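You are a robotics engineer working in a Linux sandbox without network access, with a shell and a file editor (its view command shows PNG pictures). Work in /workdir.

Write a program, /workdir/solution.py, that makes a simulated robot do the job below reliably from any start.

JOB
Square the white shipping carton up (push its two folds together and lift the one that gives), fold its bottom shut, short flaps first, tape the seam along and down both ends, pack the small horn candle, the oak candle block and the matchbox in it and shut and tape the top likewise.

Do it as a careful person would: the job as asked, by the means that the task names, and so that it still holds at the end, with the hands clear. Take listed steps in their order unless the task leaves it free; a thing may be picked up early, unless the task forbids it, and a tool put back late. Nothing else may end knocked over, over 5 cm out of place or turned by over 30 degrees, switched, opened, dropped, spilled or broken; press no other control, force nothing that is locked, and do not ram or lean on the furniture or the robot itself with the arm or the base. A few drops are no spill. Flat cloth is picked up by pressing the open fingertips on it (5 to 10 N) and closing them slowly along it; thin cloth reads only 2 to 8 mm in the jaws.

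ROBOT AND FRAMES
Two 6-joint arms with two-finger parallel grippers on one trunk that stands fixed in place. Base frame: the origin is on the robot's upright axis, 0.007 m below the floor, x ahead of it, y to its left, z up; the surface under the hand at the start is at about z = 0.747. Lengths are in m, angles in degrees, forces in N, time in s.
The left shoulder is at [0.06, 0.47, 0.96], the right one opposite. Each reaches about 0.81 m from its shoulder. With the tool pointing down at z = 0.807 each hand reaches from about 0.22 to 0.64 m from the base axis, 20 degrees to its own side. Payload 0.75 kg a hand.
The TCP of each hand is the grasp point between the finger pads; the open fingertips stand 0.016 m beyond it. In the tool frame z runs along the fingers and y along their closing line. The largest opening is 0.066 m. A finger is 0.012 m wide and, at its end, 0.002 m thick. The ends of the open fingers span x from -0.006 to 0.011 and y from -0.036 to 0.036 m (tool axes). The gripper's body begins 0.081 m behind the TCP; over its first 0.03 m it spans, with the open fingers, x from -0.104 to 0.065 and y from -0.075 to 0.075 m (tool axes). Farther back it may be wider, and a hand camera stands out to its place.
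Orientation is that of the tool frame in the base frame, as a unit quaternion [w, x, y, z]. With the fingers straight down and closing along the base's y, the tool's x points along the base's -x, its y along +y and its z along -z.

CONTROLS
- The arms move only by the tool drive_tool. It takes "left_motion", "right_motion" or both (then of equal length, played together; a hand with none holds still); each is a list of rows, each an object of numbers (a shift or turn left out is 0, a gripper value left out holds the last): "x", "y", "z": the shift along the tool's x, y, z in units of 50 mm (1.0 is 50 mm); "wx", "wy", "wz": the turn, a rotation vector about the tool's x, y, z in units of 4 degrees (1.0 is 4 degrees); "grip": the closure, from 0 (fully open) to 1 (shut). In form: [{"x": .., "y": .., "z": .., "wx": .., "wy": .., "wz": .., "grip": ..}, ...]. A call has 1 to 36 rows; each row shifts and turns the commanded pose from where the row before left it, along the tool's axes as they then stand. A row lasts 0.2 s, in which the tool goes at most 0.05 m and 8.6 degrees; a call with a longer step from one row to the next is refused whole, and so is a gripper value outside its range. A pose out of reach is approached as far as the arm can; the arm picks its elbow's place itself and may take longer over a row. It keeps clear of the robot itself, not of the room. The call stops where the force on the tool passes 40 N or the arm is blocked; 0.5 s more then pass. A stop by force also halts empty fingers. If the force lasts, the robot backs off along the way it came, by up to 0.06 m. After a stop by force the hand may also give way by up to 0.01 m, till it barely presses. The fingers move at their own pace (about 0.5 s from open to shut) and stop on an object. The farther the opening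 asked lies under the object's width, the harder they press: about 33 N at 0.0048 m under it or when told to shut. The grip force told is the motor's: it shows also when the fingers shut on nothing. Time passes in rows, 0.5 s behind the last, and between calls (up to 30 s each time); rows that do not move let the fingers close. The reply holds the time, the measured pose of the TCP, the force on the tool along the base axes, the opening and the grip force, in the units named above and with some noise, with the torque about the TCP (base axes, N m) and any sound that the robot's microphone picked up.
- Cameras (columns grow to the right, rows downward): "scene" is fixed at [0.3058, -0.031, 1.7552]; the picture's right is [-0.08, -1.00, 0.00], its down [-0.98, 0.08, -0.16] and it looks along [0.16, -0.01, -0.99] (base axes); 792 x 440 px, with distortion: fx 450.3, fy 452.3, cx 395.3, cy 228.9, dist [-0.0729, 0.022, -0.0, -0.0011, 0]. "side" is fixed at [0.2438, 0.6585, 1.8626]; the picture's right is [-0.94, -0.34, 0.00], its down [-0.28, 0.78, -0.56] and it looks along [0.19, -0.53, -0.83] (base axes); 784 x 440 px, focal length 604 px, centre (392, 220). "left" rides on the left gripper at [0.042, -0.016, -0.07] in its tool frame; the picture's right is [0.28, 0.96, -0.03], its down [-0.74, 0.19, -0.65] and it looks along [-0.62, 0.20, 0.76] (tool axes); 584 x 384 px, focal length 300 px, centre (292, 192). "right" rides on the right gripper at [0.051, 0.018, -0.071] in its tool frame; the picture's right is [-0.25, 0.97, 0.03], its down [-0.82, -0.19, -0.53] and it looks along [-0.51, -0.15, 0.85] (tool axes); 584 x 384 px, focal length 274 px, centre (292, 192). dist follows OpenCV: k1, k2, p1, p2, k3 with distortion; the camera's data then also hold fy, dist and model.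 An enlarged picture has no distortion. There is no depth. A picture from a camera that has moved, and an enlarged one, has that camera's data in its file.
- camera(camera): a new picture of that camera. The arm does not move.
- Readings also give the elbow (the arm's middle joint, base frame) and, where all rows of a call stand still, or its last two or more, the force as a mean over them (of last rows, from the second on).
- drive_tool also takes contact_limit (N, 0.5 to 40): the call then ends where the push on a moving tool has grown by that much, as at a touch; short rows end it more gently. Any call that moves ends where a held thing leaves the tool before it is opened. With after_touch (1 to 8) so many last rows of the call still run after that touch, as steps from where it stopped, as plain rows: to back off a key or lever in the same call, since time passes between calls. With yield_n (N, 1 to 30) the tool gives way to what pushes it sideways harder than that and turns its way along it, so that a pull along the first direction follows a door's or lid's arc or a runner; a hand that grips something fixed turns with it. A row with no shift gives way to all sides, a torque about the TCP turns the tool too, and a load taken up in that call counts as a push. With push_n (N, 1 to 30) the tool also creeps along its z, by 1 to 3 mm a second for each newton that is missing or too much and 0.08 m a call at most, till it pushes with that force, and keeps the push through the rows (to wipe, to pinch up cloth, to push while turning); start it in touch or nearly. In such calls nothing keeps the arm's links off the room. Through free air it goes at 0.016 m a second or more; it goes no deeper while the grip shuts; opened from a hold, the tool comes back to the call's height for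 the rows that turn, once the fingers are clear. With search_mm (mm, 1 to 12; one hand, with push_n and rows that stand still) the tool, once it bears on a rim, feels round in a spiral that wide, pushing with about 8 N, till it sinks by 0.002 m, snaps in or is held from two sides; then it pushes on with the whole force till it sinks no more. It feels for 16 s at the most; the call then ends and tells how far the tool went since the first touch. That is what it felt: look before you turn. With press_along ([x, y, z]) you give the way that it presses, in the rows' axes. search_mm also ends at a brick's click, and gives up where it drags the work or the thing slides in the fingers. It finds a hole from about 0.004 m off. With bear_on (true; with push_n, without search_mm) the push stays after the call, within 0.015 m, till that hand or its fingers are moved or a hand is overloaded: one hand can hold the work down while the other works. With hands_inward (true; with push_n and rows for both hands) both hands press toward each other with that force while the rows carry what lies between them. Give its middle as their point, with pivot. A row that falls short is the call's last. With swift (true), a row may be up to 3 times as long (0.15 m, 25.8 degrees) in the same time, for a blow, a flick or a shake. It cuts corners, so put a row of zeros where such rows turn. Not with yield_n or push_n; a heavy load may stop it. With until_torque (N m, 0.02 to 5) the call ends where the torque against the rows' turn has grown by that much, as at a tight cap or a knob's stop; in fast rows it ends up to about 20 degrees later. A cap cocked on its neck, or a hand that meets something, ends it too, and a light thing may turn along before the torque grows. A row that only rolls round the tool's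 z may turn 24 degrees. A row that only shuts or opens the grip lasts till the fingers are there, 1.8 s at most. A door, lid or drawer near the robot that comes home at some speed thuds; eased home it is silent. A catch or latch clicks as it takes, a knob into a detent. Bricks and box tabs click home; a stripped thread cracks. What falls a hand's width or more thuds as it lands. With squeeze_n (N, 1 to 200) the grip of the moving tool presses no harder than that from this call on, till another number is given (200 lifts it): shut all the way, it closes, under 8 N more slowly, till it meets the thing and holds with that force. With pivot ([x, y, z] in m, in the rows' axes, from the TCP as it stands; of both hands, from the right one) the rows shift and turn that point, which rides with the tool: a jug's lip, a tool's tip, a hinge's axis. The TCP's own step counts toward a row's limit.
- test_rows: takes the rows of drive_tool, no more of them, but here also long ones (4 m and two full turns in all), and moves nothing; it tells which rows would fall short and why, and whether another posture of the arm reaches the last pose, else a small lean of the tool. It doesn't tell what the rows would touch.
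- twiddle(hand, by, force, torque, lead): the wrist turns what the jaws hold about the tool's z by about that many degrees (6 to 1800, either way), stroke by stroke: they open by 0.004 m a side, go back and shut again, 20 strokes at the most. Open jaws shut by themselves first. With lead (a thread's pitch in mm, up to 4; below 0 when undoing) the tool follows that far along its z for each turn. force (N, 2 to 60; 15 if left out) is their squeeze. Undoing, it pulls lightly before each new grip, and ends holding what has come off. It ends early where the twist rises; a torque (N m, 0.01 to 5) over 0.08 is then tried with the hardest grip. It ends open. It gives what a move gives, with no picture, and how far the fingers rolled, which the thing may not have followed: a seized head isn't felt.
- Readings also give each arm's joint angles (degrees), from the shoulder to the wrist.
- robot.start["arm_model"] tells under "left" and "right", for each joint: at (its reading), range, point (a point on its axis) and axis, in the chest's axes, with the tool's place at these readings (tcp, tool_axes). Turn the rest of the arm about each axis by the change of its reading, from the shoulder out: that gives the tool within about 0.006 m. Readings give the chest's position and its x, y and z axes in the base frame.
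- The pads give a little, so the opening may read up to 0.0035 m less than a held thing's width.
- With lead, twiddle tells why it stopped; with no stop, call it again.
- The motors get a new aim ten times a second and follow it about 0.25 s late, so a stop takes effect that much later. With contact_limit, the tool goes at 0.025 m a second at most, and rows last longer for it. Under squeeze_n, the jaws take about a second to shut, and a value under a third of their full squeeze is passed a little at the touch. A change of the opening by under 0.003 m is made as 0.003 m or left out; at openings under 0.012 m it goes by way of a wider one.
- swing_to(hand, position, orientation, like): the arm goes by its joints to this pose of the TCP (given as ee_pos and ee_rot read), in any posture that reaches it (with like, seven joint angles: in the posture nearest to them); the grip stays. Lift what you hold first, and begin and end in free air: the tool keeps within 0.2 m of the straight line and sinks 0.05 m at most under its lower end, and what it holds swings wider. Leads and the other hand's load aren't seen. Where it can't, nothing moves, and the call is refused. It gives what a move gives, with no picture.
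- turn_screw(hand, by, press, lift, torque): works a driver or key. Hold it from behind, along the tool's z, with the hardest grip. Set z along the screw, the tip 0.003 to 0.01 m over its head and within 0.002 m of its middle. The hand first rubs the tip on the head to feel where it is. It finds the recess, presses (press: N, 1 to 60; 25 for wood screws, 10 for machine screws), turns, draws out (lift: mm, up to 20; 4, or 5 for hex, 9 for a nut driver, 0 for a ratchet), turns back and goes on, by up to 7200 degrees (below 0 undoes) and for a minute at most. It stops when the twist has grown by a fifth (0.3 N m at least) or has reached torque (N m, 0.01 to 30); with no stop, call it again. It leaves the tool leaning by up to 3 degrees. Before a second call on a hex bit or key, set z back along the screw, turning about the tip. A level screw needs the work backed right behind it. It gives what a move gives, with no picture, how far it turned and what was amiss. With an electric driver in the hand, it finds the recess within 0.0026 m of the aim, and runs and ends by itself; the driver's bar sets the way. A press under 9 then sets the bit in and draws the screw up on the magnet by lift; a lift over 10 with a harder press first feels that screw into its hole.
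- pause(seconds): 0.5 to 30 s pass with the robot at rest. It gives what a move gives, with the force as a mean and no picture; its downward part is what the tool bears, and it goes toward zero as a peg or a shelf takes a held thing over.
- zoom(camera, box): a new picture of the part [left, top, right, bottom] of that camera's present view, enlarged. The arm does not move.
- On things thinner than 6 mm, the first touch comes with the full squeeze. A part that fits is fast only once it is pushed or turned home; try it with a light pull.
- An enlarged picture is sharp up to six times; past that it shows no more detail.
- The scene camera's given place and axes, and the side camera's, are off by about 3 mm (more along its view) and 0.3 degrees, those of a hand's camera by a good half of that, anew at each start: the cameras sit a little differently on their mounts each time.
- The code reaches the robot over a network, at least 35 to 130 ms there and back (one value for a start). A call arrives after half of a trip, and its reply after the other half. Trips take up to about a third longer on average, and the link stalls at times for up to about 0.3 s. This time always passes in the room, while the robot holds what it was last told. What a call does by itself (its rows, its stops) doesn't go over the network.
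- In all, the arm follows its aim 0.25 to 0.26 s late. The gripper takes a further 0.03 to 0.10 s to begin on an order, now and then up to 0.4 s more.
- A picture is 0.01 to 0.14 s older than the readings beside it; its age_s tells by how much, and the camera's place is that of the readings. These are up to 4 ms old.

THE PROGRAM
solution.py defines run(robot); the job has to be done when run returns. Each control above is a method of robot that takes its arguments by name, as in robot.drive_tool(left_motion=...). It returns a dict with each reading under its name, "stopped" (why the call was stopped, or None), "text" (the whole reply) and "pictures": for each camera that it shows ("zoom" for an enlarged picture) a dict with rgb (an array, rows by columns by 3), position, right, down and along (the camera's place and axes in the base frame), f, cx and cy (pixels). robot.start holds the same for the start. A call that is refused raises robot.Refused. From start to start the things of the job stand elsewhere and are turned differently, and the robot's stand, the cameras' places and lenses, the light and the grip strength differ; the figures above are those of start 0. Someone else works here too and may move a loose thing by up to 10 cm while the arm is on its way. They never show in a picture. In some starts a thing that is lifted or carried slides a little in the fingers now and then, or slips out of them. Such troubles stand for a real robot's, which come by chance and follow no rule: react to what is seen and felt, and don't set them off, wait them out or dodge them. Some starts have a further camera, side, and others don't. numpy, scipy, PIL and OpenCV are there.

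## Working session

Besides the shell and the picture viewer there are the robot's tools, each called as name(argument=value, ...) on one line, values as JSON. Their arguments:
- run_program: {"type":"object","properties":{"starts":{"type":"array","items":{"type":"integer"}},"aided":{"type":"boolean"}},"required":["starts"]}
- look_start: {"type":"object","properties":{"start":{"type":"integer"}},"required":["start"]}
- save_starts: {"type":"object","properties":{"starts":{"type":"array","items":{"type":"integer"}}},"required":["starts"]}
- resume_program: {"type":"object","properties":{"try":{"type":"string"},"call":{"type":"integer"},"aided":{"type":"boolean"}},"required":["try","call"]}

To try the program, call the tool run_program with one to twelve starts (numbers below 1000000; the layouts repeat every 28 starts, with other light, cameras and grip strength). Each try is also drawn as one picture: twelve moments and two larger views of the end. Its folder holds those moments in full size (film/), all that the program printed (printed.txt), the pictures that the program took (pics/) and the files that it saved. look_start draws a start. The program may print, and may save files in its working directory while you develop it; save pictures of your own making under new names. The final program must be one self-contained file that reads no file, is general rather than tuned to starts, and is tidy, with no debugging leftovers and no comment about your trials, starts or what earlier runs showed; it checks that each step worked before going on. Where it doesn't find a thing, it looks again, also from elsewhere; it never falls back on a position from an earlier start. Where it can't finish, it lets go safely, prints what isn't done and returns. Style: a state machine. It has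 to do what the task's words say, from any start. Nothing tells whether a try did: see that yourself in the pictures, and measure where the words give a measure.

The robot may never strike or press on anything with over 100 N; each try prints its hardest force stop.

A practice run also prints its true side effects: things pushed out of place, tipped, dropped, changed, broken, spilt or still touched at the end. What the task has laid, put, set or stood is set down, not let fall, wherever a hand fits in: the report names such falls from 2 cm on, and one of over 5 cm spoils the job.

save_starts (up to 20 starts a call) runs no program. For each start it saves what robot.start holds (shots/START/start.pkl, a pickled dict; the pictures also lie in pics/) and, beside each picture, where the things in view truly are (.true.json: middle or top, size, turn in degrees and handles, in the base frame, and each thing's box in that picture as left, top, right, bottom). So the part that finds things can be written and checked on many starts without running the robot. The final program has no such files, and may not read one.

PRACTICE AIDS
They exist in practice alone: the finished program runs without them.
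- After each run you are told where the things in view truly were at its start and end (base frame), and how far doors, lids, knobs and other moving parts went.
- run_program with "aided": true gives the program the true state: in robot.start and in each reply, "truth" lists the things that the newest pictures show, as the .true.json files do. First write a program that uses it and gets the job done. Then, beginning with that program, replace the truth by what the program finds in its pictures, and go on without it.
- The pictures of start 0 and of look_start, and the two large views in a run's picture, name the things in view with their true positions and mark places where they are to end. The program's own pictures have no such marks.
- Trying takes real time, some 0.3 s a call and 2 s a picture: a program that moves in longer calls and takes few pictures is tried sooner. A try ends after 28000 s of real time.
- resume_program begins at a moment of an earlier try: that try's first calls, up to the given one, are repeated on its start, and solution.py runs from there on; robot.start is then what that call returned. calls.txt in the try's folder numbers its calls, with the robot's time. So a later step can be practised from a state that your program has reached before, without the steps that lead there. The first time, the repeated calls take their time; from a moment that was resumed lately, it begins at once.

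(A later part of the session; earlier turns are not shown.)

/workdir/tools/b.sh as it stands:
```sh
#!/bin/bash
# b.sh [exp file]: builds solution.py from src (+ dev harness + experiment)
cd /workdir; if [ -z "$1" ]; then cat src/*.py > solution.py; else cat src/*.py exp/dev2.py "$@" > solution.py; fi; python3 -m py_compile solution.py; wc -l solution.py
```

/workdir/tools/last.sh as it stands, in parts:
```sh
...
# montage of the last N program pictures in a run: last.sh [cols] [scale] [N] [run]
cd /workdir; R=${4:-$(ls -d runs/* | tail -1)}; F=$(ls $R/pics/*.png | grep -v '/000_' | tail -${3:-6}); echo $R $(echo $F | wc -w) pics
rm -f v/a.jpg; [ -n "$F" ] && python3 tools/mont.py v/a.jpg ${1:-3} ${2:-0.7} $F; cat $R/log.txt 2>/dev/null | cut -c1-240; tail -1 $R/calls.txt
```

run_program(starts=[308,309,310,311,312,313,314])

```text
start 308: the program ran to its end; ended at 1187 s after 679 calls; force stops 0; side effects: none; picture: runs/074_start308/film.png
truly, at the start (base frame, m): white shipping carton middle [0.456, -0.062, 0.749], turned -90.0 degrees; small horn candle middle [0.386, 0.151, 0.762], turned 123.0 degrees; white shipping carton inside top [0.412, -0.062, 0.826], turned -90.0 degrees; oak candle block middle [0.53, 0.178, 0.765], turned -73.0 degrees; matchbox middle [0.622, 0.188, 0.758], turned 39.0 degrees; white shipping carton front bottom flap middle [0.367, -0.062, 0.749], turned to 0.0 degrees (shut 90.0, open 0.0); white shipping carton back bottom flap middle [0.367, -0.212, 0.758], turned to 0.0 degrees (shut 90.0, open 0.0); white shipping carton left bottom flap middle [0.371, -0.027, 0.755], turned to 0.0 degrees (shut 90.0, open 0.0); white shipping carton right bottom flap middle [0.371, -0.247, 0.752], turned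 to -0.0 degrees (shut 90.0, open 0.0); white shipping carton back wall middle [0.456, -0.212, 0.758], turned to 178.0 degrees (shut 90.0, open 0.0); white shipping carton left wall middle [0.456, -0.027, 0.755], turned to 2.0 degrees (shut 90.0, open 0.0); folded blue t-shirt middle [0.419, 0.345, 0.778], turned -82.0 degrees; white shipping carton right wall middle [0.456, -0.248, 0.752], turned to 2.0 degrees (shut 90.0, open 0.0); folded blue t-shirt middle [0.428, 0.35, 0.757], turned -85.0 degrees; white shipping carton left top flap middle [0.541, -0.027, 0.755], turned to 0.0 degrees (shut 90.0, open 0.0); white shipping carton front top flap middle [0.545, -0.063, 0.749], turned to 0.0 degrees (shut 90.0, open 0.0)
truly, at the end (base frame, m): white shipping carton middle [0.456, -0.021, 0.8], turned -40.0 degrees; small horn candle middle [0.37, -0.082, 0.774], turned 52.0 degrees; white shipping carton inside top [0.406, -0.08, 0.755], turned -40.0 degrees; oak candle block middle [0.419, -0.049, 0.771], turned -129.0 degrees; matchbox middle [0.479, -0.093, 0.765], turned -40.0 degrees; folded blue t-shirt middle [0.419, 0.345, 0.778], turned -82.0 degrees; folded blue t-shirt middle [0.428, 0.35, 0.757], turned -85.0 degrees; red tape gun middle [0.541, -0.418, 0.776], turned -39.0 degrees; white shipping carton right top flap middle [0.464, -0.131, 0.846], turned to 90.1 degrees (shut 90.0, open 0.0); white shipping carton back top flap middle [0.386, -0.113, 0.85], turned to 90.3 degrees (shut 90.0, open 0.0); white shipping carton back wall middle [0.361, -0.142, 0.8], turned to 92.6 degrees (shut 90.0, open 0.0); white shipping carton right wall middle [0.494, -0.154, 0.8], turned to 87.4 degrees (shut 90.0, open 0.0); blue t-shirt middle [0.695, 0.368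, 0.779], its own corners (two of the hem, then the upper outer ends) [[0.773, 0.382, 0.749], [0.703, 0.365, 0.749], [0.635, 0.46, 0.748], [0.759, 0.298, 0.748]], the middle of its top edge [0.609, 0.381, 0.752], 20% lying open; white shipping carton front top flap middle [0.431, -0.05, 0.85], turned to 90.3 degrees (shut 90.0, open 0.0); white shipping carton back bottom flap middle [0.386, -0.113, 0.749], turned to 90.0 degrees (shut 90.0, open 0.0); white shipping carton left top flap middle [0.354, -0.033, 0.846], turned to 90.3 degrees (shut 90.0, open 0.0)
truly, parts that move: white shipping carton front bottom flap turns from 90 (shut) to 0 (open) degrees: 0 at the start, -3.6 to 90.3 on the way, 90 at the end; white shipping carton back bottom flap turns from 90 (shut) to 0 (open) degrees: 0 at the start, -7 to 90.3 on the way, 90 at the end; white shipping carton left bottom flap turns from 90 (shut) to 0 (open) degrees: 0 at the start, -3.1 to 148.7 on the way, 89.7 at the end; white shipping carton right bottom flap turns from 90 (shut) to 0 (open) degrees: -0 at the start, -0 to 149 on the way, 89.7 at the end; white shipping carton back wall turns from 90 (shut) to 0 (open) degrees: 178 at the start, 45 to 178 on the way, 92.6 at the end; white shipping carton left wall turns from 90 (shut) to 0 (open) degrees: 2 at the start, 2 to 135 on the way, 87.4 at the end; white shipping carton right wall turns from 90 (shut) to 0 (open) degrees: 2 at the start, 2 to 135 on the way, 87.4 at the end; white shipping carton left top flap turns from 90 (shut) to 0 (open) degrees: 0 at the start, -43.1 to 148.8 on the way, 90.3 at the end
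The carton is packed, shut and taped.

start 309: the program ran to its end; ended at 1180 s after 659 calls; force stops 0; side effects: none; picture: runs/074_start309/film.png
truly, at the start (base frame, m): white shipping carton middle [0.356, -0.119, 0.741], turned -93.0 degrees; small horn candle middle [0.415, 0.104, 0.753], turned 102.0 degrees; white shipping carton inside top [0.311, -0.116, 0.818], turned -93.0 degrees; oak candle block middle [0.556, -0.028, 0.759], turned -55.0 degrees; matchbox middle [0.536, 0.094, 0.75], turned -122.0 degrees; white shipping carton back top flap middle [0.435, -0.274, 0.751], turned to 0.0 degrees (shut 90.0, open 0.0); white shipping carton back wall middle [0.347, -0.268, 0.751], turned to 178.0 degrees (shut 90.0, open 0.0); red tape gun middle [0.484, -0.416, 0.769], turned -16.0 degrees; white shipping carton back bottom flap middle [0.258, -0.263, 0.751], turned to 0.0 degrees (shut 90.0, open 0.0); white shipping carton front top flap middle [0.444, -0.124, 0.741], turned to -0.0 degrees (shut 90.0, open 0.0); white shipping carton left top flap middle [0.443, -0.089, 0.748], turned to 0.0 degrees (shut 90.0, open 0.0); white shipping carton left wall middle [0.358, -0.084, 0.748], turned to 2.0 degrees (shut 90.0, open 0.0); white shipping carton front bottom flap middle [0.267, -0.113, 0.741], turned to -0.0 degrees (shut 90.0, open 0.0); white shipping carton left bottom flap middle [0.273, -0.079, 0.748], turned to 0.0 degrees (shut 90.0, open 0.0); folded blue t-shirt middle [0.434, 0.339, 0.771], turned -90.0 degrees
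truly, at the end (base frame, m): white shipping carton middle [0.452, -0.028, 0.792], turned -41.0 degrees; small horn candle middle [0.373, -0.086, 0.758], turned 46.0 degrees; white shipping carton inside top [0.402, -0.086, 0.747], turned -41.0 degrees; oak candle block middle [0.412, -0.05, 0.765], turned -129.0 degrees; matchbox middle [0.473, -0.098, 0.757], turned 140.0 degrees; folded blue t-shirt middle [0.434, 0.339, 0.771], turned -90.0 degrees; red tape gun middle [0.484, -0.416, 0.769], turned -17.0 degrees; folded blue t-shirt middle [0.444, 0.343, 0.75], turned -93.0 degrees; white shipping carton right top flap middle [0.459, -0.138, 0.839], turned to 90.4 degrees (shut 90.0, open 0.0); white shipping carton back top flap middle [0.382, -0.12, 0.843], turned to 90.3 degrees (shut 90.0, open 0.0); white shipping carton right wall middle [0.489, -0.161, 0.792], turned to 87.4 degrees (shut 90.0, open 0.0); white shipping carton back wall middle [0.357, -0.149, 0.792], turned to 92.6 degrees (shut 90.0, open 0.0); white shipping carton front top flap middle [0.427, -0.057, 0.843], turned to 90.3 degrees (shut 90.0, open 0.0); white shipping carton back bottom flap middle [0.382, -0.12, 0.741], turned to 90.0 degrees (shut 90.0, open 0.0); blue t-shirt middle [0.711, 0.323, 0.771], its own corners (two of the hem, then the upper outer ends) [[0.79, 0.325, 0.741], [0.717, 0.319, 0.741], [0.664, 0.422, 0.741], [0.763, 0.245, 0.741]], the middle of its top edge [0.627, 0.347, 0.745], 20% lying open; white shipping carton left top flap middle [0.35, -0.039, 0.839], turned to 90.1 degrees (shut 90.0, open 0.0)
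truly, parts that move: white shipping carton back top flap turns from 90 (shut) to 0 (open) degrees: 0 at the start, -38.9 to 90.3 on the way, 90.3 at the end; white shipping carton back wall turns from 90 (shut) to 0 (open) degrees: 178 at the start, 45 to 178 on the way, 92.6 at the end; white shipping carton back bottom flap turns from 90 (shut) to 0 (open) degrees: 0 at the start, -7.7 to 90.3 on the way, 90 at the end; white shipping carton front top flap turns from 90 (shut) to 0 (open) degrees: -0 at the start, -47.9 to 90.3 on the way, 90.3 at the end; white shipping carton left top flap turns from 90 (shut) to 0 (open) degrees: 0 at the start, -43.4 to 143.9 on the way, 90.1 at the end; white shipping carton left wall turns from 90 (shut) to 0 (open) degrees: 2 at the start, 2 to 135 on the way, 87.4 at the end; white shipping carton front bottom flap turns from 90 (shut) to 0 (open) degrees: -0 at the start, -1.2 to 90.3 on the way, 90 at the end; white shipping carton left bottom flap turns from 90 (shut) to 0 (open) degrees: 0 at the start, -1 to 149.3 on the way, 89.7 at the end
The carton is packed, shut and taped.

start 310: the program ran to its end; ended at 1306 s after 790 calls; force stops 0; side effects: none; picture: runs/074_start310/film.png
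truly, at the start (base frame, m): white shipping carton middle [0.461, 0.027, 0.739], turned -88.0 degrees; small horn candle middle [0.392, 0.221, 0.75], turned 119.0 degrees; white shipping carton inside top [0.417, 0.026, 0.815], turned -88.0 degrees; oak candle block middle [0.59, 0.253, 0.756], turned 78.0 degrees; matchbox middle [0.576, 0.166, 0.747], turned 165.0 degrees; white shipping carton back bottom flap middle [0.377, -0.126, 0.748], turned to 0.0 degrees (shut 90.0, open 0.0); white shipping carton front bottom flap middle [0.372, 0.024, 0.739], turned to 0.0 degrees (shut 90.0, open 0.0); white shipping carton left bottom flap middle [0.375, 0.059, 0.745], turned to 0.0 degrees (shut 90.0, open 0.0); white shipping carton back wall middle [0.466, -0.123, 0.748], turned to 178.0 degrees (shut 90.0, open 0.0); folded blue t-shirt middle [0.436, 0.414, 0.768], turned -83.0 degrees; white shipping carton left wall middle [0.46, 0.062, 0.745], turned to 2.0 degrees (shut 90.0, open 0.0); folded blue t-shirt middle [0.446, 0.419, 0.747], turned -86.0 degrees; white shipping carton back top flap middle [0.554, -0.12, 0.748], turned to 0.0 degrees (shut 90.0, open 0.0); white shipping carton left top flap middle [0.545, 0.065, 0.745], turned to 0.0 degrees (shut 90.0, open 0.0); white shipping carton front top flap middle [0.55, 0.03, 0.739], turned to 0.0 degrees (shut 90.0, open 0.0); red tape gun middle [0.505, -0.299, 0.766], turned -8.0 degrees
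truly, at the end (base frame, m): white shipping carton middle [0.454, -0.029, 0.789], turned -40.0 degrees; small horn candle middle [0.374, -0.092, 0.761], turned 68.0 degrees; white shipping carton inside top [0.405, -0.088, 0.745], turned -40.0 degrees; oak candle block middle [0.417, -0.057, 0.762], turned 142.0 degrees; matchbox middle [0.48, -0.101, 0.755], turned 140.0 degrees; folded blue t-shirt middle [0.436, 0.414, 0.768], turned -83.0 degrees; folded blue t-shirt middle [0.446, 0.419, 0.747], turned -86.0 degrees; red tape gun middle [0.507, -0.304, 0.766], turned -10.0 degrees; white shipping carton right top flap middle [0.463, -0.138, 0.836], turned to 90.2 degrees (shut 90.0, open 0.0); white shipping carton back top flap middle [0.385, -0.122, 0.84], turned to 90.3 degrees (shut 90.0, open 0.0); white shipping carton back wall middle [0.36, -0.151, 0.789], turned to 92.6 degrees (shut 90.0, open 0.0); white shipping carton right wall middle [0.493, -0.162, 0.789], turned to 87.4 degrees (shut 90.0, open 0.0); white shipping carton front top flap middle [0.429, -0.058, 0.84], turned to 90.3 degrees (shut 90.0, open 0.0); white shipping carton back bottom flap middle [0.385, -0.122, 0.739], turned to 90.0 degrees (shut 90.0, open 0.0); blue t-shirt middle [0.713, 0.432, 0.769], its own corners (two of the hem, then the upper outer ends) [[0.791, 0.445, 0.738], [0.72, 0.429, 0.738], [0.654, 0.525, 0.738], [0.775, 0.361, 0.738]], the middle of its top edge [0.627, 0.446, 0.742], 20% lying open; white shipping carton left top flap middle [0.351, -0.042, 0.836], turned to 90.5 degrees (shut 90.0, open 0.0)
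truly, parts that move: white shipping carton back bottom flap turns from 90 (shut) to 0 (open) degrees: 0 at the start, -7.9 to 90.3 on the way, 90 at the end; white shipping carton front bottom flap turns from 90 (shut) to 0 (open) degrees: 0 at the start, -1.2 to 90.3 on the way, 90 at the end; white shipping carton left bottom flap turns from 90 (shut) to 0 (open) degrees: 0 at the start, 0 to 148.8 on the way, 89.7 at the end; white shipping carton back wall turns from 90 (shut) to 0 (open) degrees: 178 at the start, 45 to 178 on the way, 92.6 at the end; white shipping carton left wall turns from 90 (shut) to 0 (open) degrees: 2 at the start, 2 to 135 on the way, 87.4 at the end; white shipping carton back top flap turns from 90 (shut) to 0 (open) degrees: 0 at the start, -41.5 to 90.3 on the way, 90.3 at the end; white shipping carton left top flap turns from 90 (shut) to 0 (open) degrees: 0 at the start, -43.2 to 148.6 on the way, 90.5 at the end; white shipping carton front top flap turns from 90 (shut) to 0 (open) degrees: 0 at the start, -41.5 to 90.3 on the way, 90.3 at the end
The carton is packed, shut and taped.

start 311: the program ran to its end; ended at 1225 s after 695 calls; force stops 0; side effects: none; picture: runs/074_start311/film.png
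truly, at the start (base frame, m): white shipping carton middle [0.401, -0.091, 0.747], turned -67.0 degrees; small horn candle middle [0.372, 0.076, 0.759], turned 115.0 degrees; white shipping carton inside top [0.36, -0.109, 0.824], turned -67.0 degrees; oak candle block middle [0.522, 0.054, 0.764], turned -68.0 degrees; matchbox middle [0.597, -0.052, 0.757], turned 46.0 degrees; folded blue t-shirt middle [0.405, 0.274, 0.777], turned -85.0 degrees; folded blue t-shirt middle [0.414, 0.279, 0.756], turned -88.0 degrees; white shipping carton left top flap middle [0.466, -0.026, 0.754], turned to 0.0 degrees (shut 90.0, open 0.0); white shipping carton left wall middle [0.388, -0.059, 0.754], turned to 2.0 degrees (shut 90.0, open 0.0); white shipping carton back bottom flap middle [0.377, -0.264, 0.757], turned to 0.0 degrees (shut 90.0, open 0.0); white shipping carton front top flap middle [0.483, -0.057, 0.747], turned to 0.0 degrees (shut 90.0, open 0.0); white shipping carton right bottom flap middle [0.394, -0.295, 0.75], turned to -0.0 degrees (shut 90.0, open 0.0); white shipping carton left bottom flap middle [0.309, -0.092, 0.754], turned to 0.0 degrees (shut 90.0, open 0.0); white shipping carton back wall middle [0.459, -0.23, 0.757], turned to 178.0 degrees (shut 90.0, open 0.0); white shipping carton front bottom flap middle [0.319, -0.126, 0.747], turned to 0.0 degrees (shut 90.0, open 0.0); white shipping carton back top flap middle [0.541, -0.196, 0.757], turned to 0.0 degrees (shut 90.0, open 0.0)
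truly, at the end (base frame, m): white shipping carton middle [0.454, -0.028, 0.798], turned -40.0 degrees; small horn candle middle [0.374, -0.088, 0.764], turned 48.0 degrees; oak candle block middle [0.417, -0.053, 0.769], turned -129.0 degrees; matchbox middle [0.475, -0.1, 0.764], turned -40.0 degrees; folded blue t-shirt middle [0.405, 0.274, 0.777], turned -85.0 degrees; folded blue t-shirt middle [0.414, 0.279, 0.756], turned -88.0 degrees; white shipping carton right top flap middle [0.461, -0.138, 0.845], turned to 90.3 degrees (shut 90.0, open 0.0); white shipping carton back top flap middle [0.384, -0.12, 0.849], turned to 90.3 degrees (shut 90.0, open 0.0); red tape gun middle [0.565, -0.515, 0.775], turned -23.0 degrees; white shipping carton back wall middle [0.359, -0.15, 0.798], turned to 92.6 degrees (shut 90.0, open 0.0); white shipping carton right wall middle [0.491, -0.162, 0.798], turned to 87.4 degrees (shut 90.0, open 0.0); white shipping carton right bottom flap middle [0.461, -0.138, 0.751], turned to 89.7 degrees (shut 90.0, open 0.0); blue t-shirt middle [0.682, 0.283, 0.777], its own corners (two of the hem, then the upper outer ends) [[0.76, 0.293, 0.747], [0.689, 0.28, 0.747], [0.626, 0.378, 0.747], [0.741, 0.21, 0.747]], the middle of its top edge [0.597, 0.3, 0.751], 20% lying open; white shipping carton front top flap middle [0.429, -0.057, 0.849], turned to 90.3 degrees (shut 90.0, open 0.0); white shipping carton back bottom flap middle [0.384, -0.12, 0.747], turned to 90.0 degrees (shut 90.0, open 0.0); white shipping carton left top flap middle [0.351, -0.04, 0.845], turned to 90.4 degrees (shut 90.0, open 0.0)
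truly, parts that move: white shipping carton left top flap turns from 90 (shut) to 0 (open) degrees: 0 at the start, -42.3 to 148.9 on the way, 90.4 at the end; white shipping carton left wall turns from 90 (shut) to 0 (open) degrees: 2 at the start, 2 to 135 on the way, 87.4 at the end; white shipping carton back bottom flap turns from 90 (shut) to 0 (open) degrees: 0 at the start, -6.8 to 90.3 on the way, 90 at the end; white shipping carton front top flap turns from 90 (shut) to 0 (open) degrees: 0 at the start, -39.1 to 90.4 on the way, 90.3 at the end; white shipping carton right bottom flap turns from 90 (shut) to 0 (open) degrees: -0 at the start, -0.6 to 148.6 on the way, 89.7 at the end; white shipping carton left bottom flap turns from 90 (shut) to 0 (open) degrees: 0 at the start, -1.3 to 148.5 on the way, 89.7 at the end; white shipping carton back wall turns from 90 (shut) to 0 (open) degrees: 178 at the start, 45 to 178 on the way, 92.6 at the end; white shipping carton front bottom flap turns from 90 (shut) to 0 (open) degrees: 0 at the start, -0.6 to 90.3 on the way, 90 at the end
pack: stopped in row 6 (left hand): the held thing left the tool; the commanded pose is now the measured one
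The carton is packed, shut and taped.

start 312: the program ran to its end; ended at 1334 s after 822 calls; force stops 0; side effects: none; picture: runs/074_start312/film.png
truly, at the start (base frame, m): white shipping carton middle [0.362, -0.171, 0.747], turned -96.0 degrees; small horn candle middle [0.371, 0.019, 0.759], turned 79.0 degrees; white shipping carton inside top [0.318, -0.166, 0.823], turned -96.0 degrees; oak candle block middle [0.515, 0.002, 0.763], turned 52.0 degrees; matchbox middle [0.603, -0.111, 0.755], turned -165.0 degrees; folded blue t-shirt middle [0.428, 0.202, 0.776], turned -92.0 degrees; folded blue t-shirt middle [0.438, 0.205, 0.755], turned -94.0 degrees; white shipping carton left wall middle [0.366, -0.136, 0.753], turned to 2.0 degrees (shut 90.0, open 0.0); white shipping carton left bottom flap middle [0.281, -0.127, 0.753], turned to 0.0 degrees (shut 90.0, open 0.0); white shipping carton back top flap middle [0.435, -0.329, 0.756], turned to 0.0 degrees (shut 90.0, open 0.0); white shipping carton left top flap middle [0.45, -0.145, 0.753], turned to 0.0 degrees (shut 90.0, open 0.0); white shipping carton front bottom flap middle [0.274, -0.162, 0.747], turned to 0.0 degrees (shut 90.0, open 0.0); red tape gun middle [0.424, -0.555, 0.774], turned -23.0 degrees; white shipping carton back wall middle [0.347, -0.32, 0.756], turned to 178.0 degrees (shut 90.0, open 0.0); white shipping carton front top flap middle [0.451, -0.18, 0.747], turned to 0.0 degrees (shut 90.0, open 0.0); white shipping carton back bottom flap middle [0.258, -0.311, 0.756], turned to 0.0 degrees (shut 90.0, open 0.0)
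truly, at the end (base frame, m): white shipping carton middle [0.456, -0.024, 0.797], turned -40.0 degrees; small horn candle middle [0.371, -0.086, 0.77], turned 51.0 degrees; white shipping carton inside top [0.406, -0.083, 0.753], turned -40.0 degrees; oak candle block middle [0.422, -0.05, 0.768], turned -39.0 degrees; matchbox middle [0.478, -0.095, 0.763], turned 140.0 degrees; red tape gun middle [0.422, -0.555, 0.774], turned -27.0 degrees; folded blue t-shirt middle [0.428, 0.202, 0.776], turned -92.0 degrees; white shipping carton right top flap middle [0.463, -0.134, 0.844], turned to 90.3 degrees (shut 90.0, open 0.0); folded blue t-shirt middle [0.438, 0.205, 0.755], turned -94.0 degrees; white shipping carton back top flap middle [0.386, -0.116, 0.848], turned to 90.3 degrees (shut 90.0, open 0.0); white shipping carton back wall middle [0.361, -0.145, 0.797], turned to 92.6 degrees (shut 90.0, open 0.0); white shipping carton right wall middle [0.493, -0.157, 0.797], turned to 87.4 degrees (shut 90.0, open 0.0); white shipping carton front top flap middle [0.431, -0.053, 0.848], turned to 90.3 degrees (shut 90.0, open 0.0); white shipping carton back bottom flap middle [0.386, -0.116, 0.747], turned to 90.0 degrees (shut 90.0, open 0.0); white shipping carton left top flap middle [0.353, -0.036, 0.844], turned to 90.4 degrees (shut 90.0, open 0.0); white shipping carton front bottom flap middle [0.431, -0.053, 0.747], turned to 90.0 degrees (shut 90.0, open 0.0)
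truly, parts that move: white shipping carton left wall turns from 90 (shut) to 0 (open) degrees: 2 at the start, 2 to 135 on the way, 87.4 at the end; white shipping carton left bottom flap turns from 90 (shut) to 0 (open) degrees: 0 at the start, -1 to 148.6 on the way, 89.7 at the end; white shipping carton back top flap turns from 90 (shut) to 0 (open) degrees: 0 at the start, -39.4 to 90.3 on the way, 90.3 at the end; white shipping carton left top flap turns from 90 (shut) to 0 (open) degrees: 0 at the start, -43.4 to 149.1 on the way, 90.4 at the end; white shipping carton front bottom flap turns from 90 (shut) to 0 (open) degrees: 0 at the start, 0 to 90.3 on the way, 90 at the end; white shipping carton back wall turns from 90 (shut) to 0 (open) degrees: 178 at the start, 45 to 178 on the way, 92.6 at the end; white shipping carton front top flap turns from 90 (shut) to 0 (open) degrees: 0 at the start, -39.4 to 90.3 on the way, 90.3 at the end; white shipping carton back bottom flap turns from 90 (shut) to 0 (open) degrees: 0 at the start, -6.7 to 90.3 on the way, 90 at the end
The carton is packed, shut and taped.

start 313: the program ran to its end; ended at 1235 s after 733 calls; force stops 0; side effects: none; picture: runs/074_start313/film.png
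truly, at the start (base frame, m): white shipping carton middle [0.432, -0.222, 0.74], turned -107.0 degrees; small horn candle middle [0.349, 0.006, 0.752], turned 110.0 degrees; white shipping carton inside top [0.389, -0.209, 0.817], turned -107.0 degrees; oak candle block middle [0.508, -0.013, 0.757], turned 51.0 degrees; matchbox middle [0.592, -0.078, 0.75], turned 90.0 degrees; white shipping carton back bottom flap middle [0.302, -0.338, 0.749], turned to 0.0 degrees (shut 90.0, open 0.0); white shipping carton back wall middle [0.387, -0.365, 0.749], turned to 178.0 degrees (shut 90.0, open 0.0); white shipping carton front bottom flap middle [0.347, -0.195, 0.74], turned to 0.0 degrees (shut 90.0, open 0.0); white shipping carton left bottom flap middle [0.361, -0.163, 0.746], turned to 0.0 degrees (shut 90.0, open 0.0); white shipping carton right bottom flap middle [0.295, -0.373, 0.743], turned to -0.0 degrees (shut 90.0, open 0.0); white shipping carton left wall middle [0.442, -0.189, 0.746], turned to 2.0 degrees (shut 90.0, open 0.0); white shipping carton back top flap middle [0.471, -0.392, 0.749], turned to 0.0 degrees (shut 90.0, open 0.0); white shipping carton front top flap middle [0.517, -0.249, 0.74], turned to 0.0 degrees (shut 90.0, open 0.0); white shipping carton left top flap middle [0.523, -0.214, 0.746], turned to 0.0 degrees (shut 90.0, open 0.0); folded blue t-shirt middle [0.424, 0.188, 0.769], turned -95.0 degrees; folded blue t-shirt middle [0.434, 0.191, 0.748], turned -97.0 degrees
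truly, at the end (base frame, m): white shipping carton middle [0.448, -0.027, 0.791], turned -40.0 degrees; small horn candle middle [0.365, -0.093, 0.763], turned 49.0 degrees; white shipping carton inside top [0.399, -0.086, 0.746], turned -40.0 degrees; oak candle block middle [0.413, -0.057, 0.763], turned -39.0 degrees; matchbox middle [0.472, -0.099, 0.757], turned -38.0 degrees; white shipping carton right top flap middle [0.457, -0.137, 0.837], turned to 90.4 degrees (shut 90.0, open 0.0); red tape gun middle [0.424, -0.588, 0.767], turned -41.0 degrees; folded blue t-shirt middle [0.424, 0.188, 0.769], turned -95.0 degrees; white shipping carton back top flap middle [0.379, -0.12, 0.841], turned to 90.3 degrees (shut 90.0, open 0.0); white shipping carton right wall middle [0.487, -0.16, 0.791], turned to 87.4 degrees (shut 90.0, open 0.0); folded blue t-shirt middle [0.434, 0.191, 0.748], turned -97.0 degrees; white shipping carton back wall middle [0.354, -0.149, 0.791], turned to 92.6 degrees (shut 90.0, open 0.0); carton leaflet middle [0.726, -0.339, 0.871], turned -98.0 degrees; white shipping carton front top flap middle [0.423, -0.056, 0.841], turned to 90.3 degrees (shut 90.0, open 0.0); white shipping carton back bottom flap middle [0.379, -0.12, 0.74], turned to 90.0 degrees (shut 90.0, open 0.0); white shipping carton left top flap middle [0.346, -0.04, 0.837], turned to 90.3 degrees (shut 90.0, open 0.0)
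truly, parts that move: white shipping carton back bottom flap turns from 90 (shut) to 0 (open) degrees: 0 at the start, -7.2 to 90.3 on the way, 90 at the end; white shipping carton back wall turns from 90 (shut) to 0 (open) degrees: 178 at the start, 45 to 178 on the way, 92.6 at the end; white shipping carton front bottom flap turns from 90 (shut) to 0 (open) degrees: 0 at the start, -3.2 to 90.3 on the way, 90 at the end; white shipping carton left bottom flap turns from 90 (shut) to 0 (open) degrees: 0 at the start, -3.7 to 148.5 on the way, 89.7 at the end; white shipping carton right bottom flap turns from 90 (shut) to 0 (open) degrees: -0 at the start, -0.2 to 146.9 on the way, 89.7 at the end; white shipping carton left wall turns from 90 (shut) to 0 (open) degrees: 2 at the start, 2 to 135 on the way, 87.4 at the end; white shipping carton back top flap turns from 90 (shut) to 0 (open) degrees: 0 at the start, -40.6 to 90.3 on the way, 90.3 at the end; white shipping carton front top flap turns from 90 (shut) to 0 (open) degrees: 0 at the start, -39.1 to 90.4 on the way, 90.3 at the end
The carton is packed, shut and taped.

start 314: the program ran to its end; ended at 1193 s after 699 calls; force stops 0; side effects: none; picture: runs/074_start314/film.png
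truly, at the start (base frame, m): white shipping carton middle [0.435, -0.17, 0.748], turned -80.0 degrees; small horn candle middle [0.331, 0.066, 0.76], turned 105.0 degrees; white shipping carton inside top [0.391, -0.178, 0.825], turned -80.0 degrees; oak candle block middle [0.55, 0.078, 0.764], turned -68.0 degrees; matchbox middle [0.467, 0.063, 0.757], turned 7.0 degrees; folded blue t-shirt middle [0.421, 0.252, 0.777], turned -93.0 degrees; folded blue t-shirt middle [0.431, 0.255, 0.756], turned -96.0 degrees; white shipping carton left bottom flap middle [0.345, -0.151, 0.754], turned to 0.0 degrees (shut 90.0, open 0.0); white shipping carton front bottom flap middle [0.348, -0.186, 0.748], turned to 0.0 degrees (shut 90.0, open 0.0); white shipping carton left wall middle [0.429, -0.136, 0.754], turned to 2.0 degrees (shut 90.0, open 0.0); white shipping carton back bottom flap middle [0.374, -0.334, 0.757], turned to 0.0 degrees (shut 90.0, open 0.0); white shipping carton back wall middle [0.462, -0.318, 0.757], turned to 178.0 degrees (shut 90.0, open 0.0); white shipping carton left top flap middle [0.513, -0.121, 0.754], turned to 0.0 degrees (shut 90.0, open 0.0); white shipping carton front top flap middle [0.523, -0.155, 0.748], turned to 0.0 degrees (shut 90.0, open 0.0); white shipping carton back top flap middle [0.549, -0.302, 0.757], turned to 0.0 degrees (shut 90.0, open 0.0); red tape gun middle [0.413, -0.546, 0.775], turned 55.0 degrees
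truly, at the end (base frame, m): white shipping carton middle [0.456, -0.028, 0.799], turned -41.0 degrees; small horn candle middle [0.374, -0.088, 0.772], turned 53.0 degrees; white shipping carton inside top [0.406, -0.086, 0.754], turned -41.0 degrees; oak candle block middle [0.418, -0.051, 0.77], turned -128.0 degrees; matchbox middle [0.473, -0.094, 0.765], turned -40.0 degrees; red tape gun middle [0.415, -0.544, 0.775], turned 57.0 degrees; folded blue t-shirt middle [0.421, 0.252, 0.777], turned -93.0 degrees; folded blue t-shirt middle [0.431, 0.255, 0.756], turned -96.0 degrees; white shipping carton right top flap middle [0.463, -0.138, 0.845], turned to 90.1 degrees (shut 90.0, open 0.0); white shipping carton back top flap middle [0.386, -0.12, 0.849], turned to 90.3 degrees (shut 90.0, open 0.0); white shipping carton back wall middle [0.361, -0.149, 0.799], turned to 92.6 degrees (shut 90.0, open 0.0); white shipping carton right wall middle [0.493, -0.161, 0.799], turned to 87.4 degrees (shut 90.0, open 0.0); white shipping carton front top flap middle [0.431, -0.057, 0.849], turned to 90.3 degrees (shut 90.0, open 0.0); white shipping carton back bottom flap middle [0.386, -0.12, 0.748], turned to 90.0 degrees (shut 90.0, open 0.0); white shipping carton left top flap middle [0.353, -0.039, 0.845], turned to 90.5 degrees (shut 90.0, open 0.0); carton leaflet middle [0.762, -0.275, 0.879], turned -103.0 degrees
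truly, parts that move: white shipping carton left bottom flap turns from 90 (shut) to 0 (open) degrees: 0 at the start, -2.4 to 148.8 on the way, 89.7 at the end; white shipping carton front bottom flap turns from 90 (shut) to 0 (open) degrees: 0 at the start, -2.5 to 90.3 on the way, 90 at the end; white shipping carton left wall turns from 90 (shut) to 0 (open) degrees: 2 at the start, 2 to 135 on the way, 87.4 at the end; white shipping carton back bottom flap turns from 90 (shut) to 0 (open) degrees: 0 at the start, -7.2 to 90.3 on the way, 90 at the end; white shipping carton back wall turns from 90 (shut) to 0 (open) degrees: 178 at the start, 45 to 178 on the way, 92.6 at the end; white shipping carton left top flap turns from 90 (shut) to 0 (open) degrees: 0 at the start, -43 to 148.5 on the way, 90.5 at the end; white shipping carton front top flap turns from 90 (shut) to 0 (open) degrees: 0 at the start, -39.7 to 90.4 on the way, 90.3 at the end; white shipping carton back top flap turns from 90 (shut) to 0 (open) degrees: 0 at the start, -40.4 to 90.4 on the way, 90.3 at the end
The carton is packed, shut and taped.
```

```bash
cd /workdir && ls runs/074_start308; ls runs/074_start308/pics | wc -l; ls runs/074_start308/pics | tail -16 | tr '\n' ' '; cat runs/074_start308/pics/$(ls runs/074_start308/pics | grep json | tail -1); cat tools/tapes.py; sed -n 1,60p tools/env.py; tail -12 runs/074_start308/calls.txt; du -sh runs/074_start308
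```

```text
calls.txt
film
film.png
pics
printed.txt
solution.py
424
683_left.json 683_left.png 684_zoom.json 684_zoom.png 685_zoom.json 685_zoom.png 724_left.json 724_left.png 725_right.json 725_right.png 726_zoom.json 726_zoom.png 727_zoom.json 727_zoom.png 730_right.json 730_right.png {"position": [0.5615, -0.2326, 1.0157], "right": [-0.7237, -0.6893, -0.0342], "down": [-0.5346, 0.5285, 0.6595], "along": [-0.4364, 0.4955, -0.7509], "f": 289.5, "cx": 292.0, "cy": 192.0, "age_s": 0.041}exec(open('/workdir/tools/env.py').read())
ims=[]
for r in sorted(sum((glob.glob(f'/workdir/runs/{a}*') for a in sys.argv[1:]),[])):
    if not os.path.exists(r+'/tapes.pkl'): continue
    for vs,c in loadall(r+'/tapes.pkl'):
        u=c.lengthwise(X); a=cross(Z,u); P=[]
        for O,e2,r2,n in ((c.lid+u*.114,Z,(-.075,0),u),(c.lid,-u,(-.114,.114),Z),(c.lid-u*.114,-Z,(0,.075),-u)):
            mid=O+e2*np.mean(r2); v=max(vs,key=lambda v:unit(v.place()-mid)@n*(v.shows(np.array([[O+e2*r2[0]*.9,mid,O+e2*r2[1]*.9]])).mean()**2+.01))
            P+=[rect(v,O,-a,e2,(-.05,.05),r2,.001,False),np.zeros((2,100,3),np.uint8)]
        im=np.vstack(P); cv2.putText(im,r.split('start')[1]+'BT'[c.upper],(0,200),0,.4,(255,0,0)); ims.append(im)
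mont(ims,min(len(ims),16))
import builtins,glob,pickle,sys,time,os,json
for _f in sorted(glob.glob('/workdir/src/*.py')): exec(compile(open(_f).read(),_f,'exec'))
np.set_printoptions(precision=4,suppress=True,linewidth=200)
def draw(v,shapes,scale=1,tag='',crop=None):
    im=cv2.resize(np.ascontiguousarray(v.rgb[...,::-1]),None,fx=scale,fy=scale,interpolation=cv2.INTER_CUBIC); v.place()
    for c in cv2.findContours(cv2.resize((v.free<.5).astype(np.uint8),im.shape[1::-1]),0,2)[0]: cv2.polylines(im,[c],1,(255,0,255),1)
    for s,col in zip(shapes,[(0,255,0),(0,255,255),(255,255,0),(0,0,255),(255,0,0)]*3):
        st=s.outline(v.eye); ok=s.visible(st,v.eye)
        for p in v.project(st[ok])[:,::2].reshape(-1,2): cv2.circle(im,tuple(((p+.5)*scale-.5).round().astype(int).tolist()),0 if scale<1.4 else 1,col,-1)
    if crop:
        c=(v.project(shapes[0].centre)+.5)*scale; im=cv2.getRectSubPix(im,(crop,crop),tuple(np.clip(c,0,3000).tolist()))
    cv2.putText(im,tag,(2,12),0,.45,(0,255,255)); return im
def mont(ims,cols,size=None,out='/workdir/v/a.jpg'):
    size=size or ims[0].shape[1::-1]; ims=[cv2.resize(i,size,interpolation=cv2.INTER_AREA) for i in ims]; ims+=[ims[0]*0]*(-len(ims)%cols)
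    cv2.imwrite(out,np.vstack([np.hstack(ims[i:i+cols]) for i in range(0,len(ims),cols)]),[1,93])
exec(compile(open('/workdir/exp/dev2.py').read(),'/workdir/exp/dev2.py','exec')); log=print
LAY=pickle.load(open('/workdir/shots/lay.pkl','rb'))
def start(s): return type('R',(),dict(start=pickle.load(open(f'/workdir/shots/{s}/start.pkl','rb'))))
def rect(v,O,e1,e2,r1,r2,res,dots=True):
    g1,g2=np.meshgrid(np.arange(r1[0],r1[1],res),np.arange(r2[0],r2[1],res)); v.place()
    im=np.ascontiguousarray(sample(v.rgb,v.project(O+g1[...,None]*e1+g2[...,None]*e2))[...,::-1])
    for a in range(int(np.ceil(r1[0]*100)),int(r1[1]*100)+1):
        for b in range(int(np.ceil(r2[0]*100)),int(r2[1]*100)+1):
            if dots: cv2.circle(im,(round((a/100-r1[0])/res),round((b/100-r2[0])/res)),3 if a==b==0 else 1 if a%5==b%5==0 else 0,(255,255,0),-1)
    return im
def survey(s,run='044'): return loadall(glob.glob(f'/workdir/runs/{run}_start{s}/survey.pkl')[0])[0]
def truth0(s):
    T={t['name']:t for t in LAY[s%28]['things']}
    if os.path.exists('/workdir/shots/more.pkl'): T=dict(pickle.load(open('/workdir/shots/more.pkl','rb')).get(s%28,{}),**T)
    return T
SURV=[('044',s) for s in (2,5,12,13,14,17,19,26)]+[('045',s) for s in (40,41,42,33)]
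def offset(b,s): return level(b.carton.centre-LAY[s%28]['flat'][0]-.185*LAY[s%28]['flat'][1])
class Dev(Job): pass
def replay_survey(run):
    f=f'/workdir/runs/{run}/survey2.pkl'
    if not os.path.exists(f):
        j=loadall(sorted(glob.glob(f'/workdir/runs/{run}/state_*'),key=lambda f:int(f.split('state_')[1].split('_')[0]))[0])[0][0]
        L=loadall(f'/workdir/runs/{run}/rec.pkl'); n=int([l for l in open(f'/workdir/runs/{run}/log.txt') if ' flat ' in l][0].split()[0])
        car=dict(j.stands,left=j.left,right=j.right); j.survey=[]
        for name,k,r in L[:n+1]:
            if 'left_ee_pos' in r:
                for a in j.arms: a.take(r)
            if name in('start','camera'): j.survey+=[View(p,car[c],j.arms) for c,p in unpack(r)['pictures'].items() if name=='start' or c==k['camera']]
        dump(j,f)
    return loadall(f)[0]
668 1168.7 s drive_tool
669 1172.4 s drive_tool
670 1173.4 s pause
671 1173.5 s camera
672 1173.6 s camera
673 1173.7 s zoom
674 1173.8 s zoom
675 1177.9 s drive_tool
676 1178.9 s pause
677 1179.0 s camera
678 1182.3 s drive_tool
679 1187.2 s drive_tool
84M	runs/074_start308
```

```bash
cd /workdir && cat > tools/tapes2.py <<'E'
"""tapes2.py RUN..: the pictures taken after each taping in a clean run"""
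import sys,glob,json,os,cv2,numpy as np
rows=[]; S=170
for r in sorted(sum((glob.glob(f'/workdir/runs/{a}*') for a in sys.argv[1:]),[])):
    P=sorted((int(os.path.basename(f).split('_')[0]),f) for f in glob.glob(r+'/pics/*.png')); row=[]
    for i in range(1,len(P)):
        if P[i][0]-P[i-1][0]>=31:
            G=[f for n,f in P[i:] if n<P[i][0]+16 and 'zoom' not in f]
            G=[G[0]]+([G[1]] if len(G)<3 else [])+G[2:4]; G=G[:2]+[[f for n,f in P[i:] if 'zoom' in f][0]]
            for f in G:
                j=json.load(open(f[:-4]+'.json')); im=cv2.imread(f); d=np.array([.405,-.085,.83 if P[i][0]>.72*P[-1][0] else .9])-j['position']; z=d@j['along']
                c=(j['cx']+j['f']*(d@j['right'])/z,j['cy']+j['f']*(d@j['down'])/z); h=int(min(440,j['f']*.31/z))
                c=(float(np.clip(c[0],0,im.shape[1]-1)),float(np.clip(c[1],0,im.shape[0]-1)))
                t=cv2.resize(cv2.getRectSubPix(im,(h,h),c),(S,S),interpolation=cv2.INTER_AREA); cv2.putText(t,r.split('start')[1]+' '+os.path.basename(f)[:5],(2,11),0,.38,(255,60,0)); row.append(t)
    rows.append(row)
n=max(map(len,rows)); cv2.imwrite('/workdir/v/a.jpg',np.vstack([np.hstack(r+[np.zeros((S,S,3),np.uint8)]*(n-len(r))) for r in rows]),[1,90])
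E
python3 tools/tapes2.py 074
```

```text
(no output)
```

View /workdir/v/a.jpg

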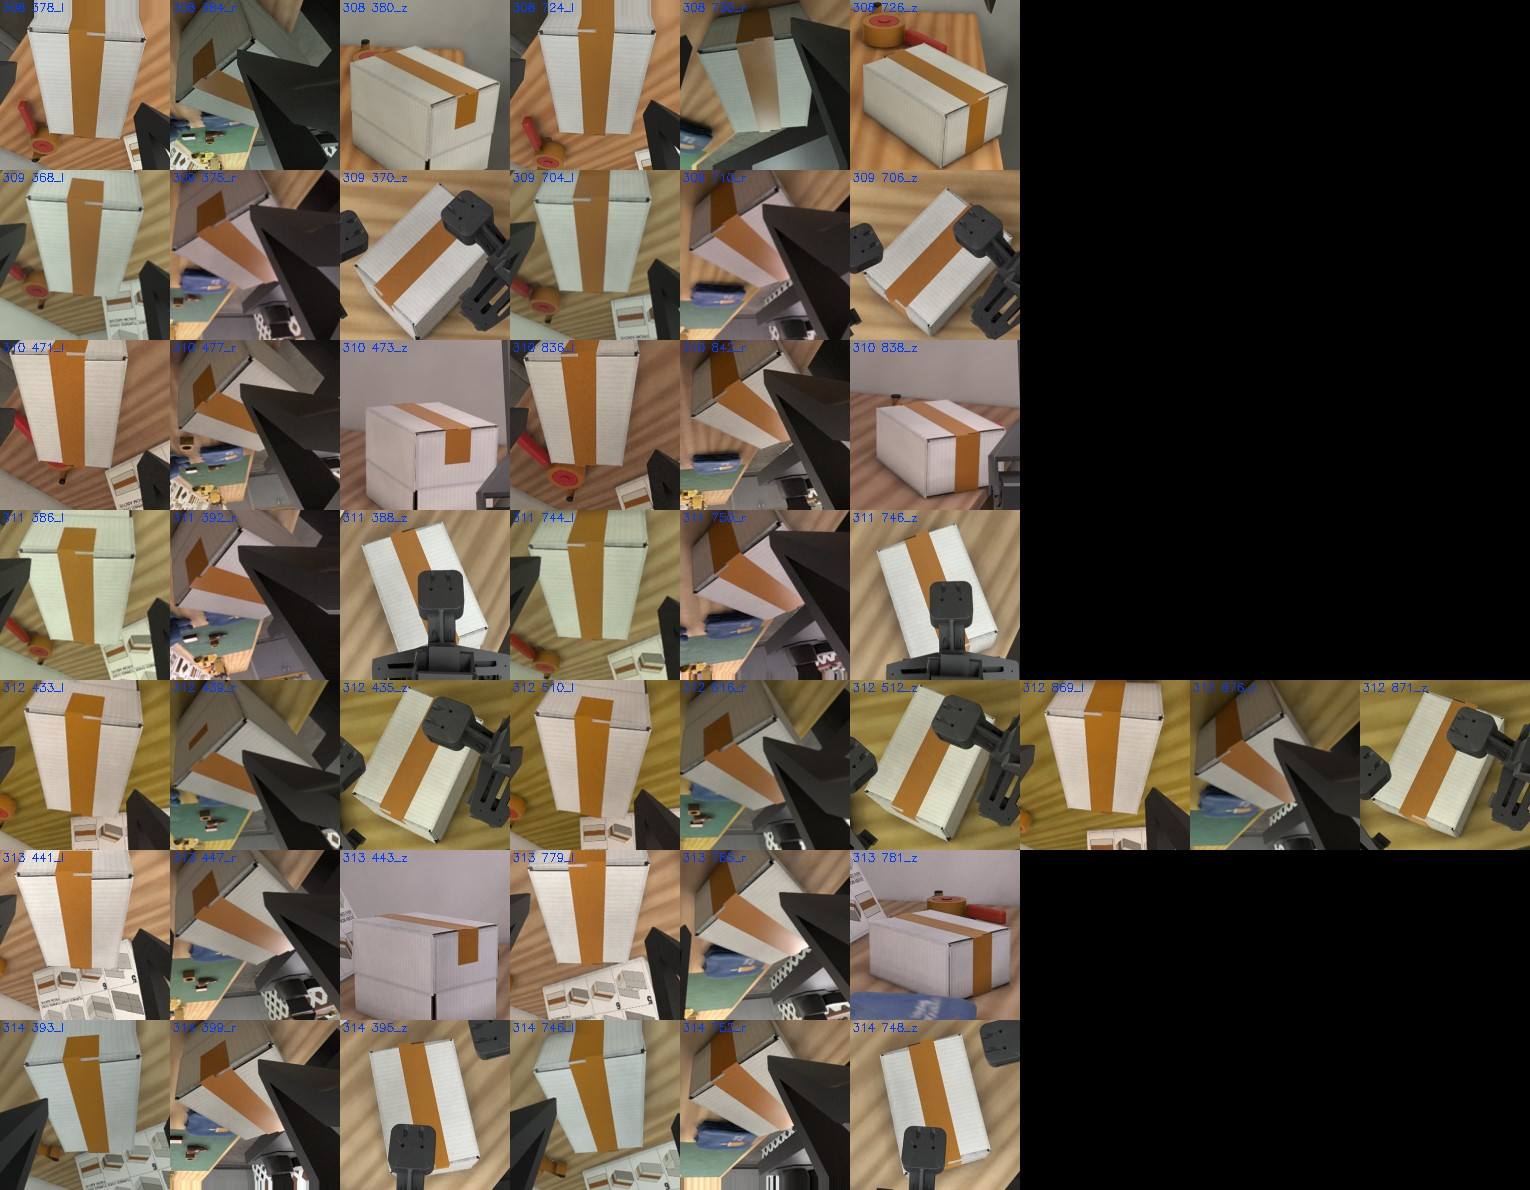

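```bash
cd /workdir
bash tools/b.sh exp/j1.py; cat exp/aid.txt
```

```text
2588 solution.py
probe
```

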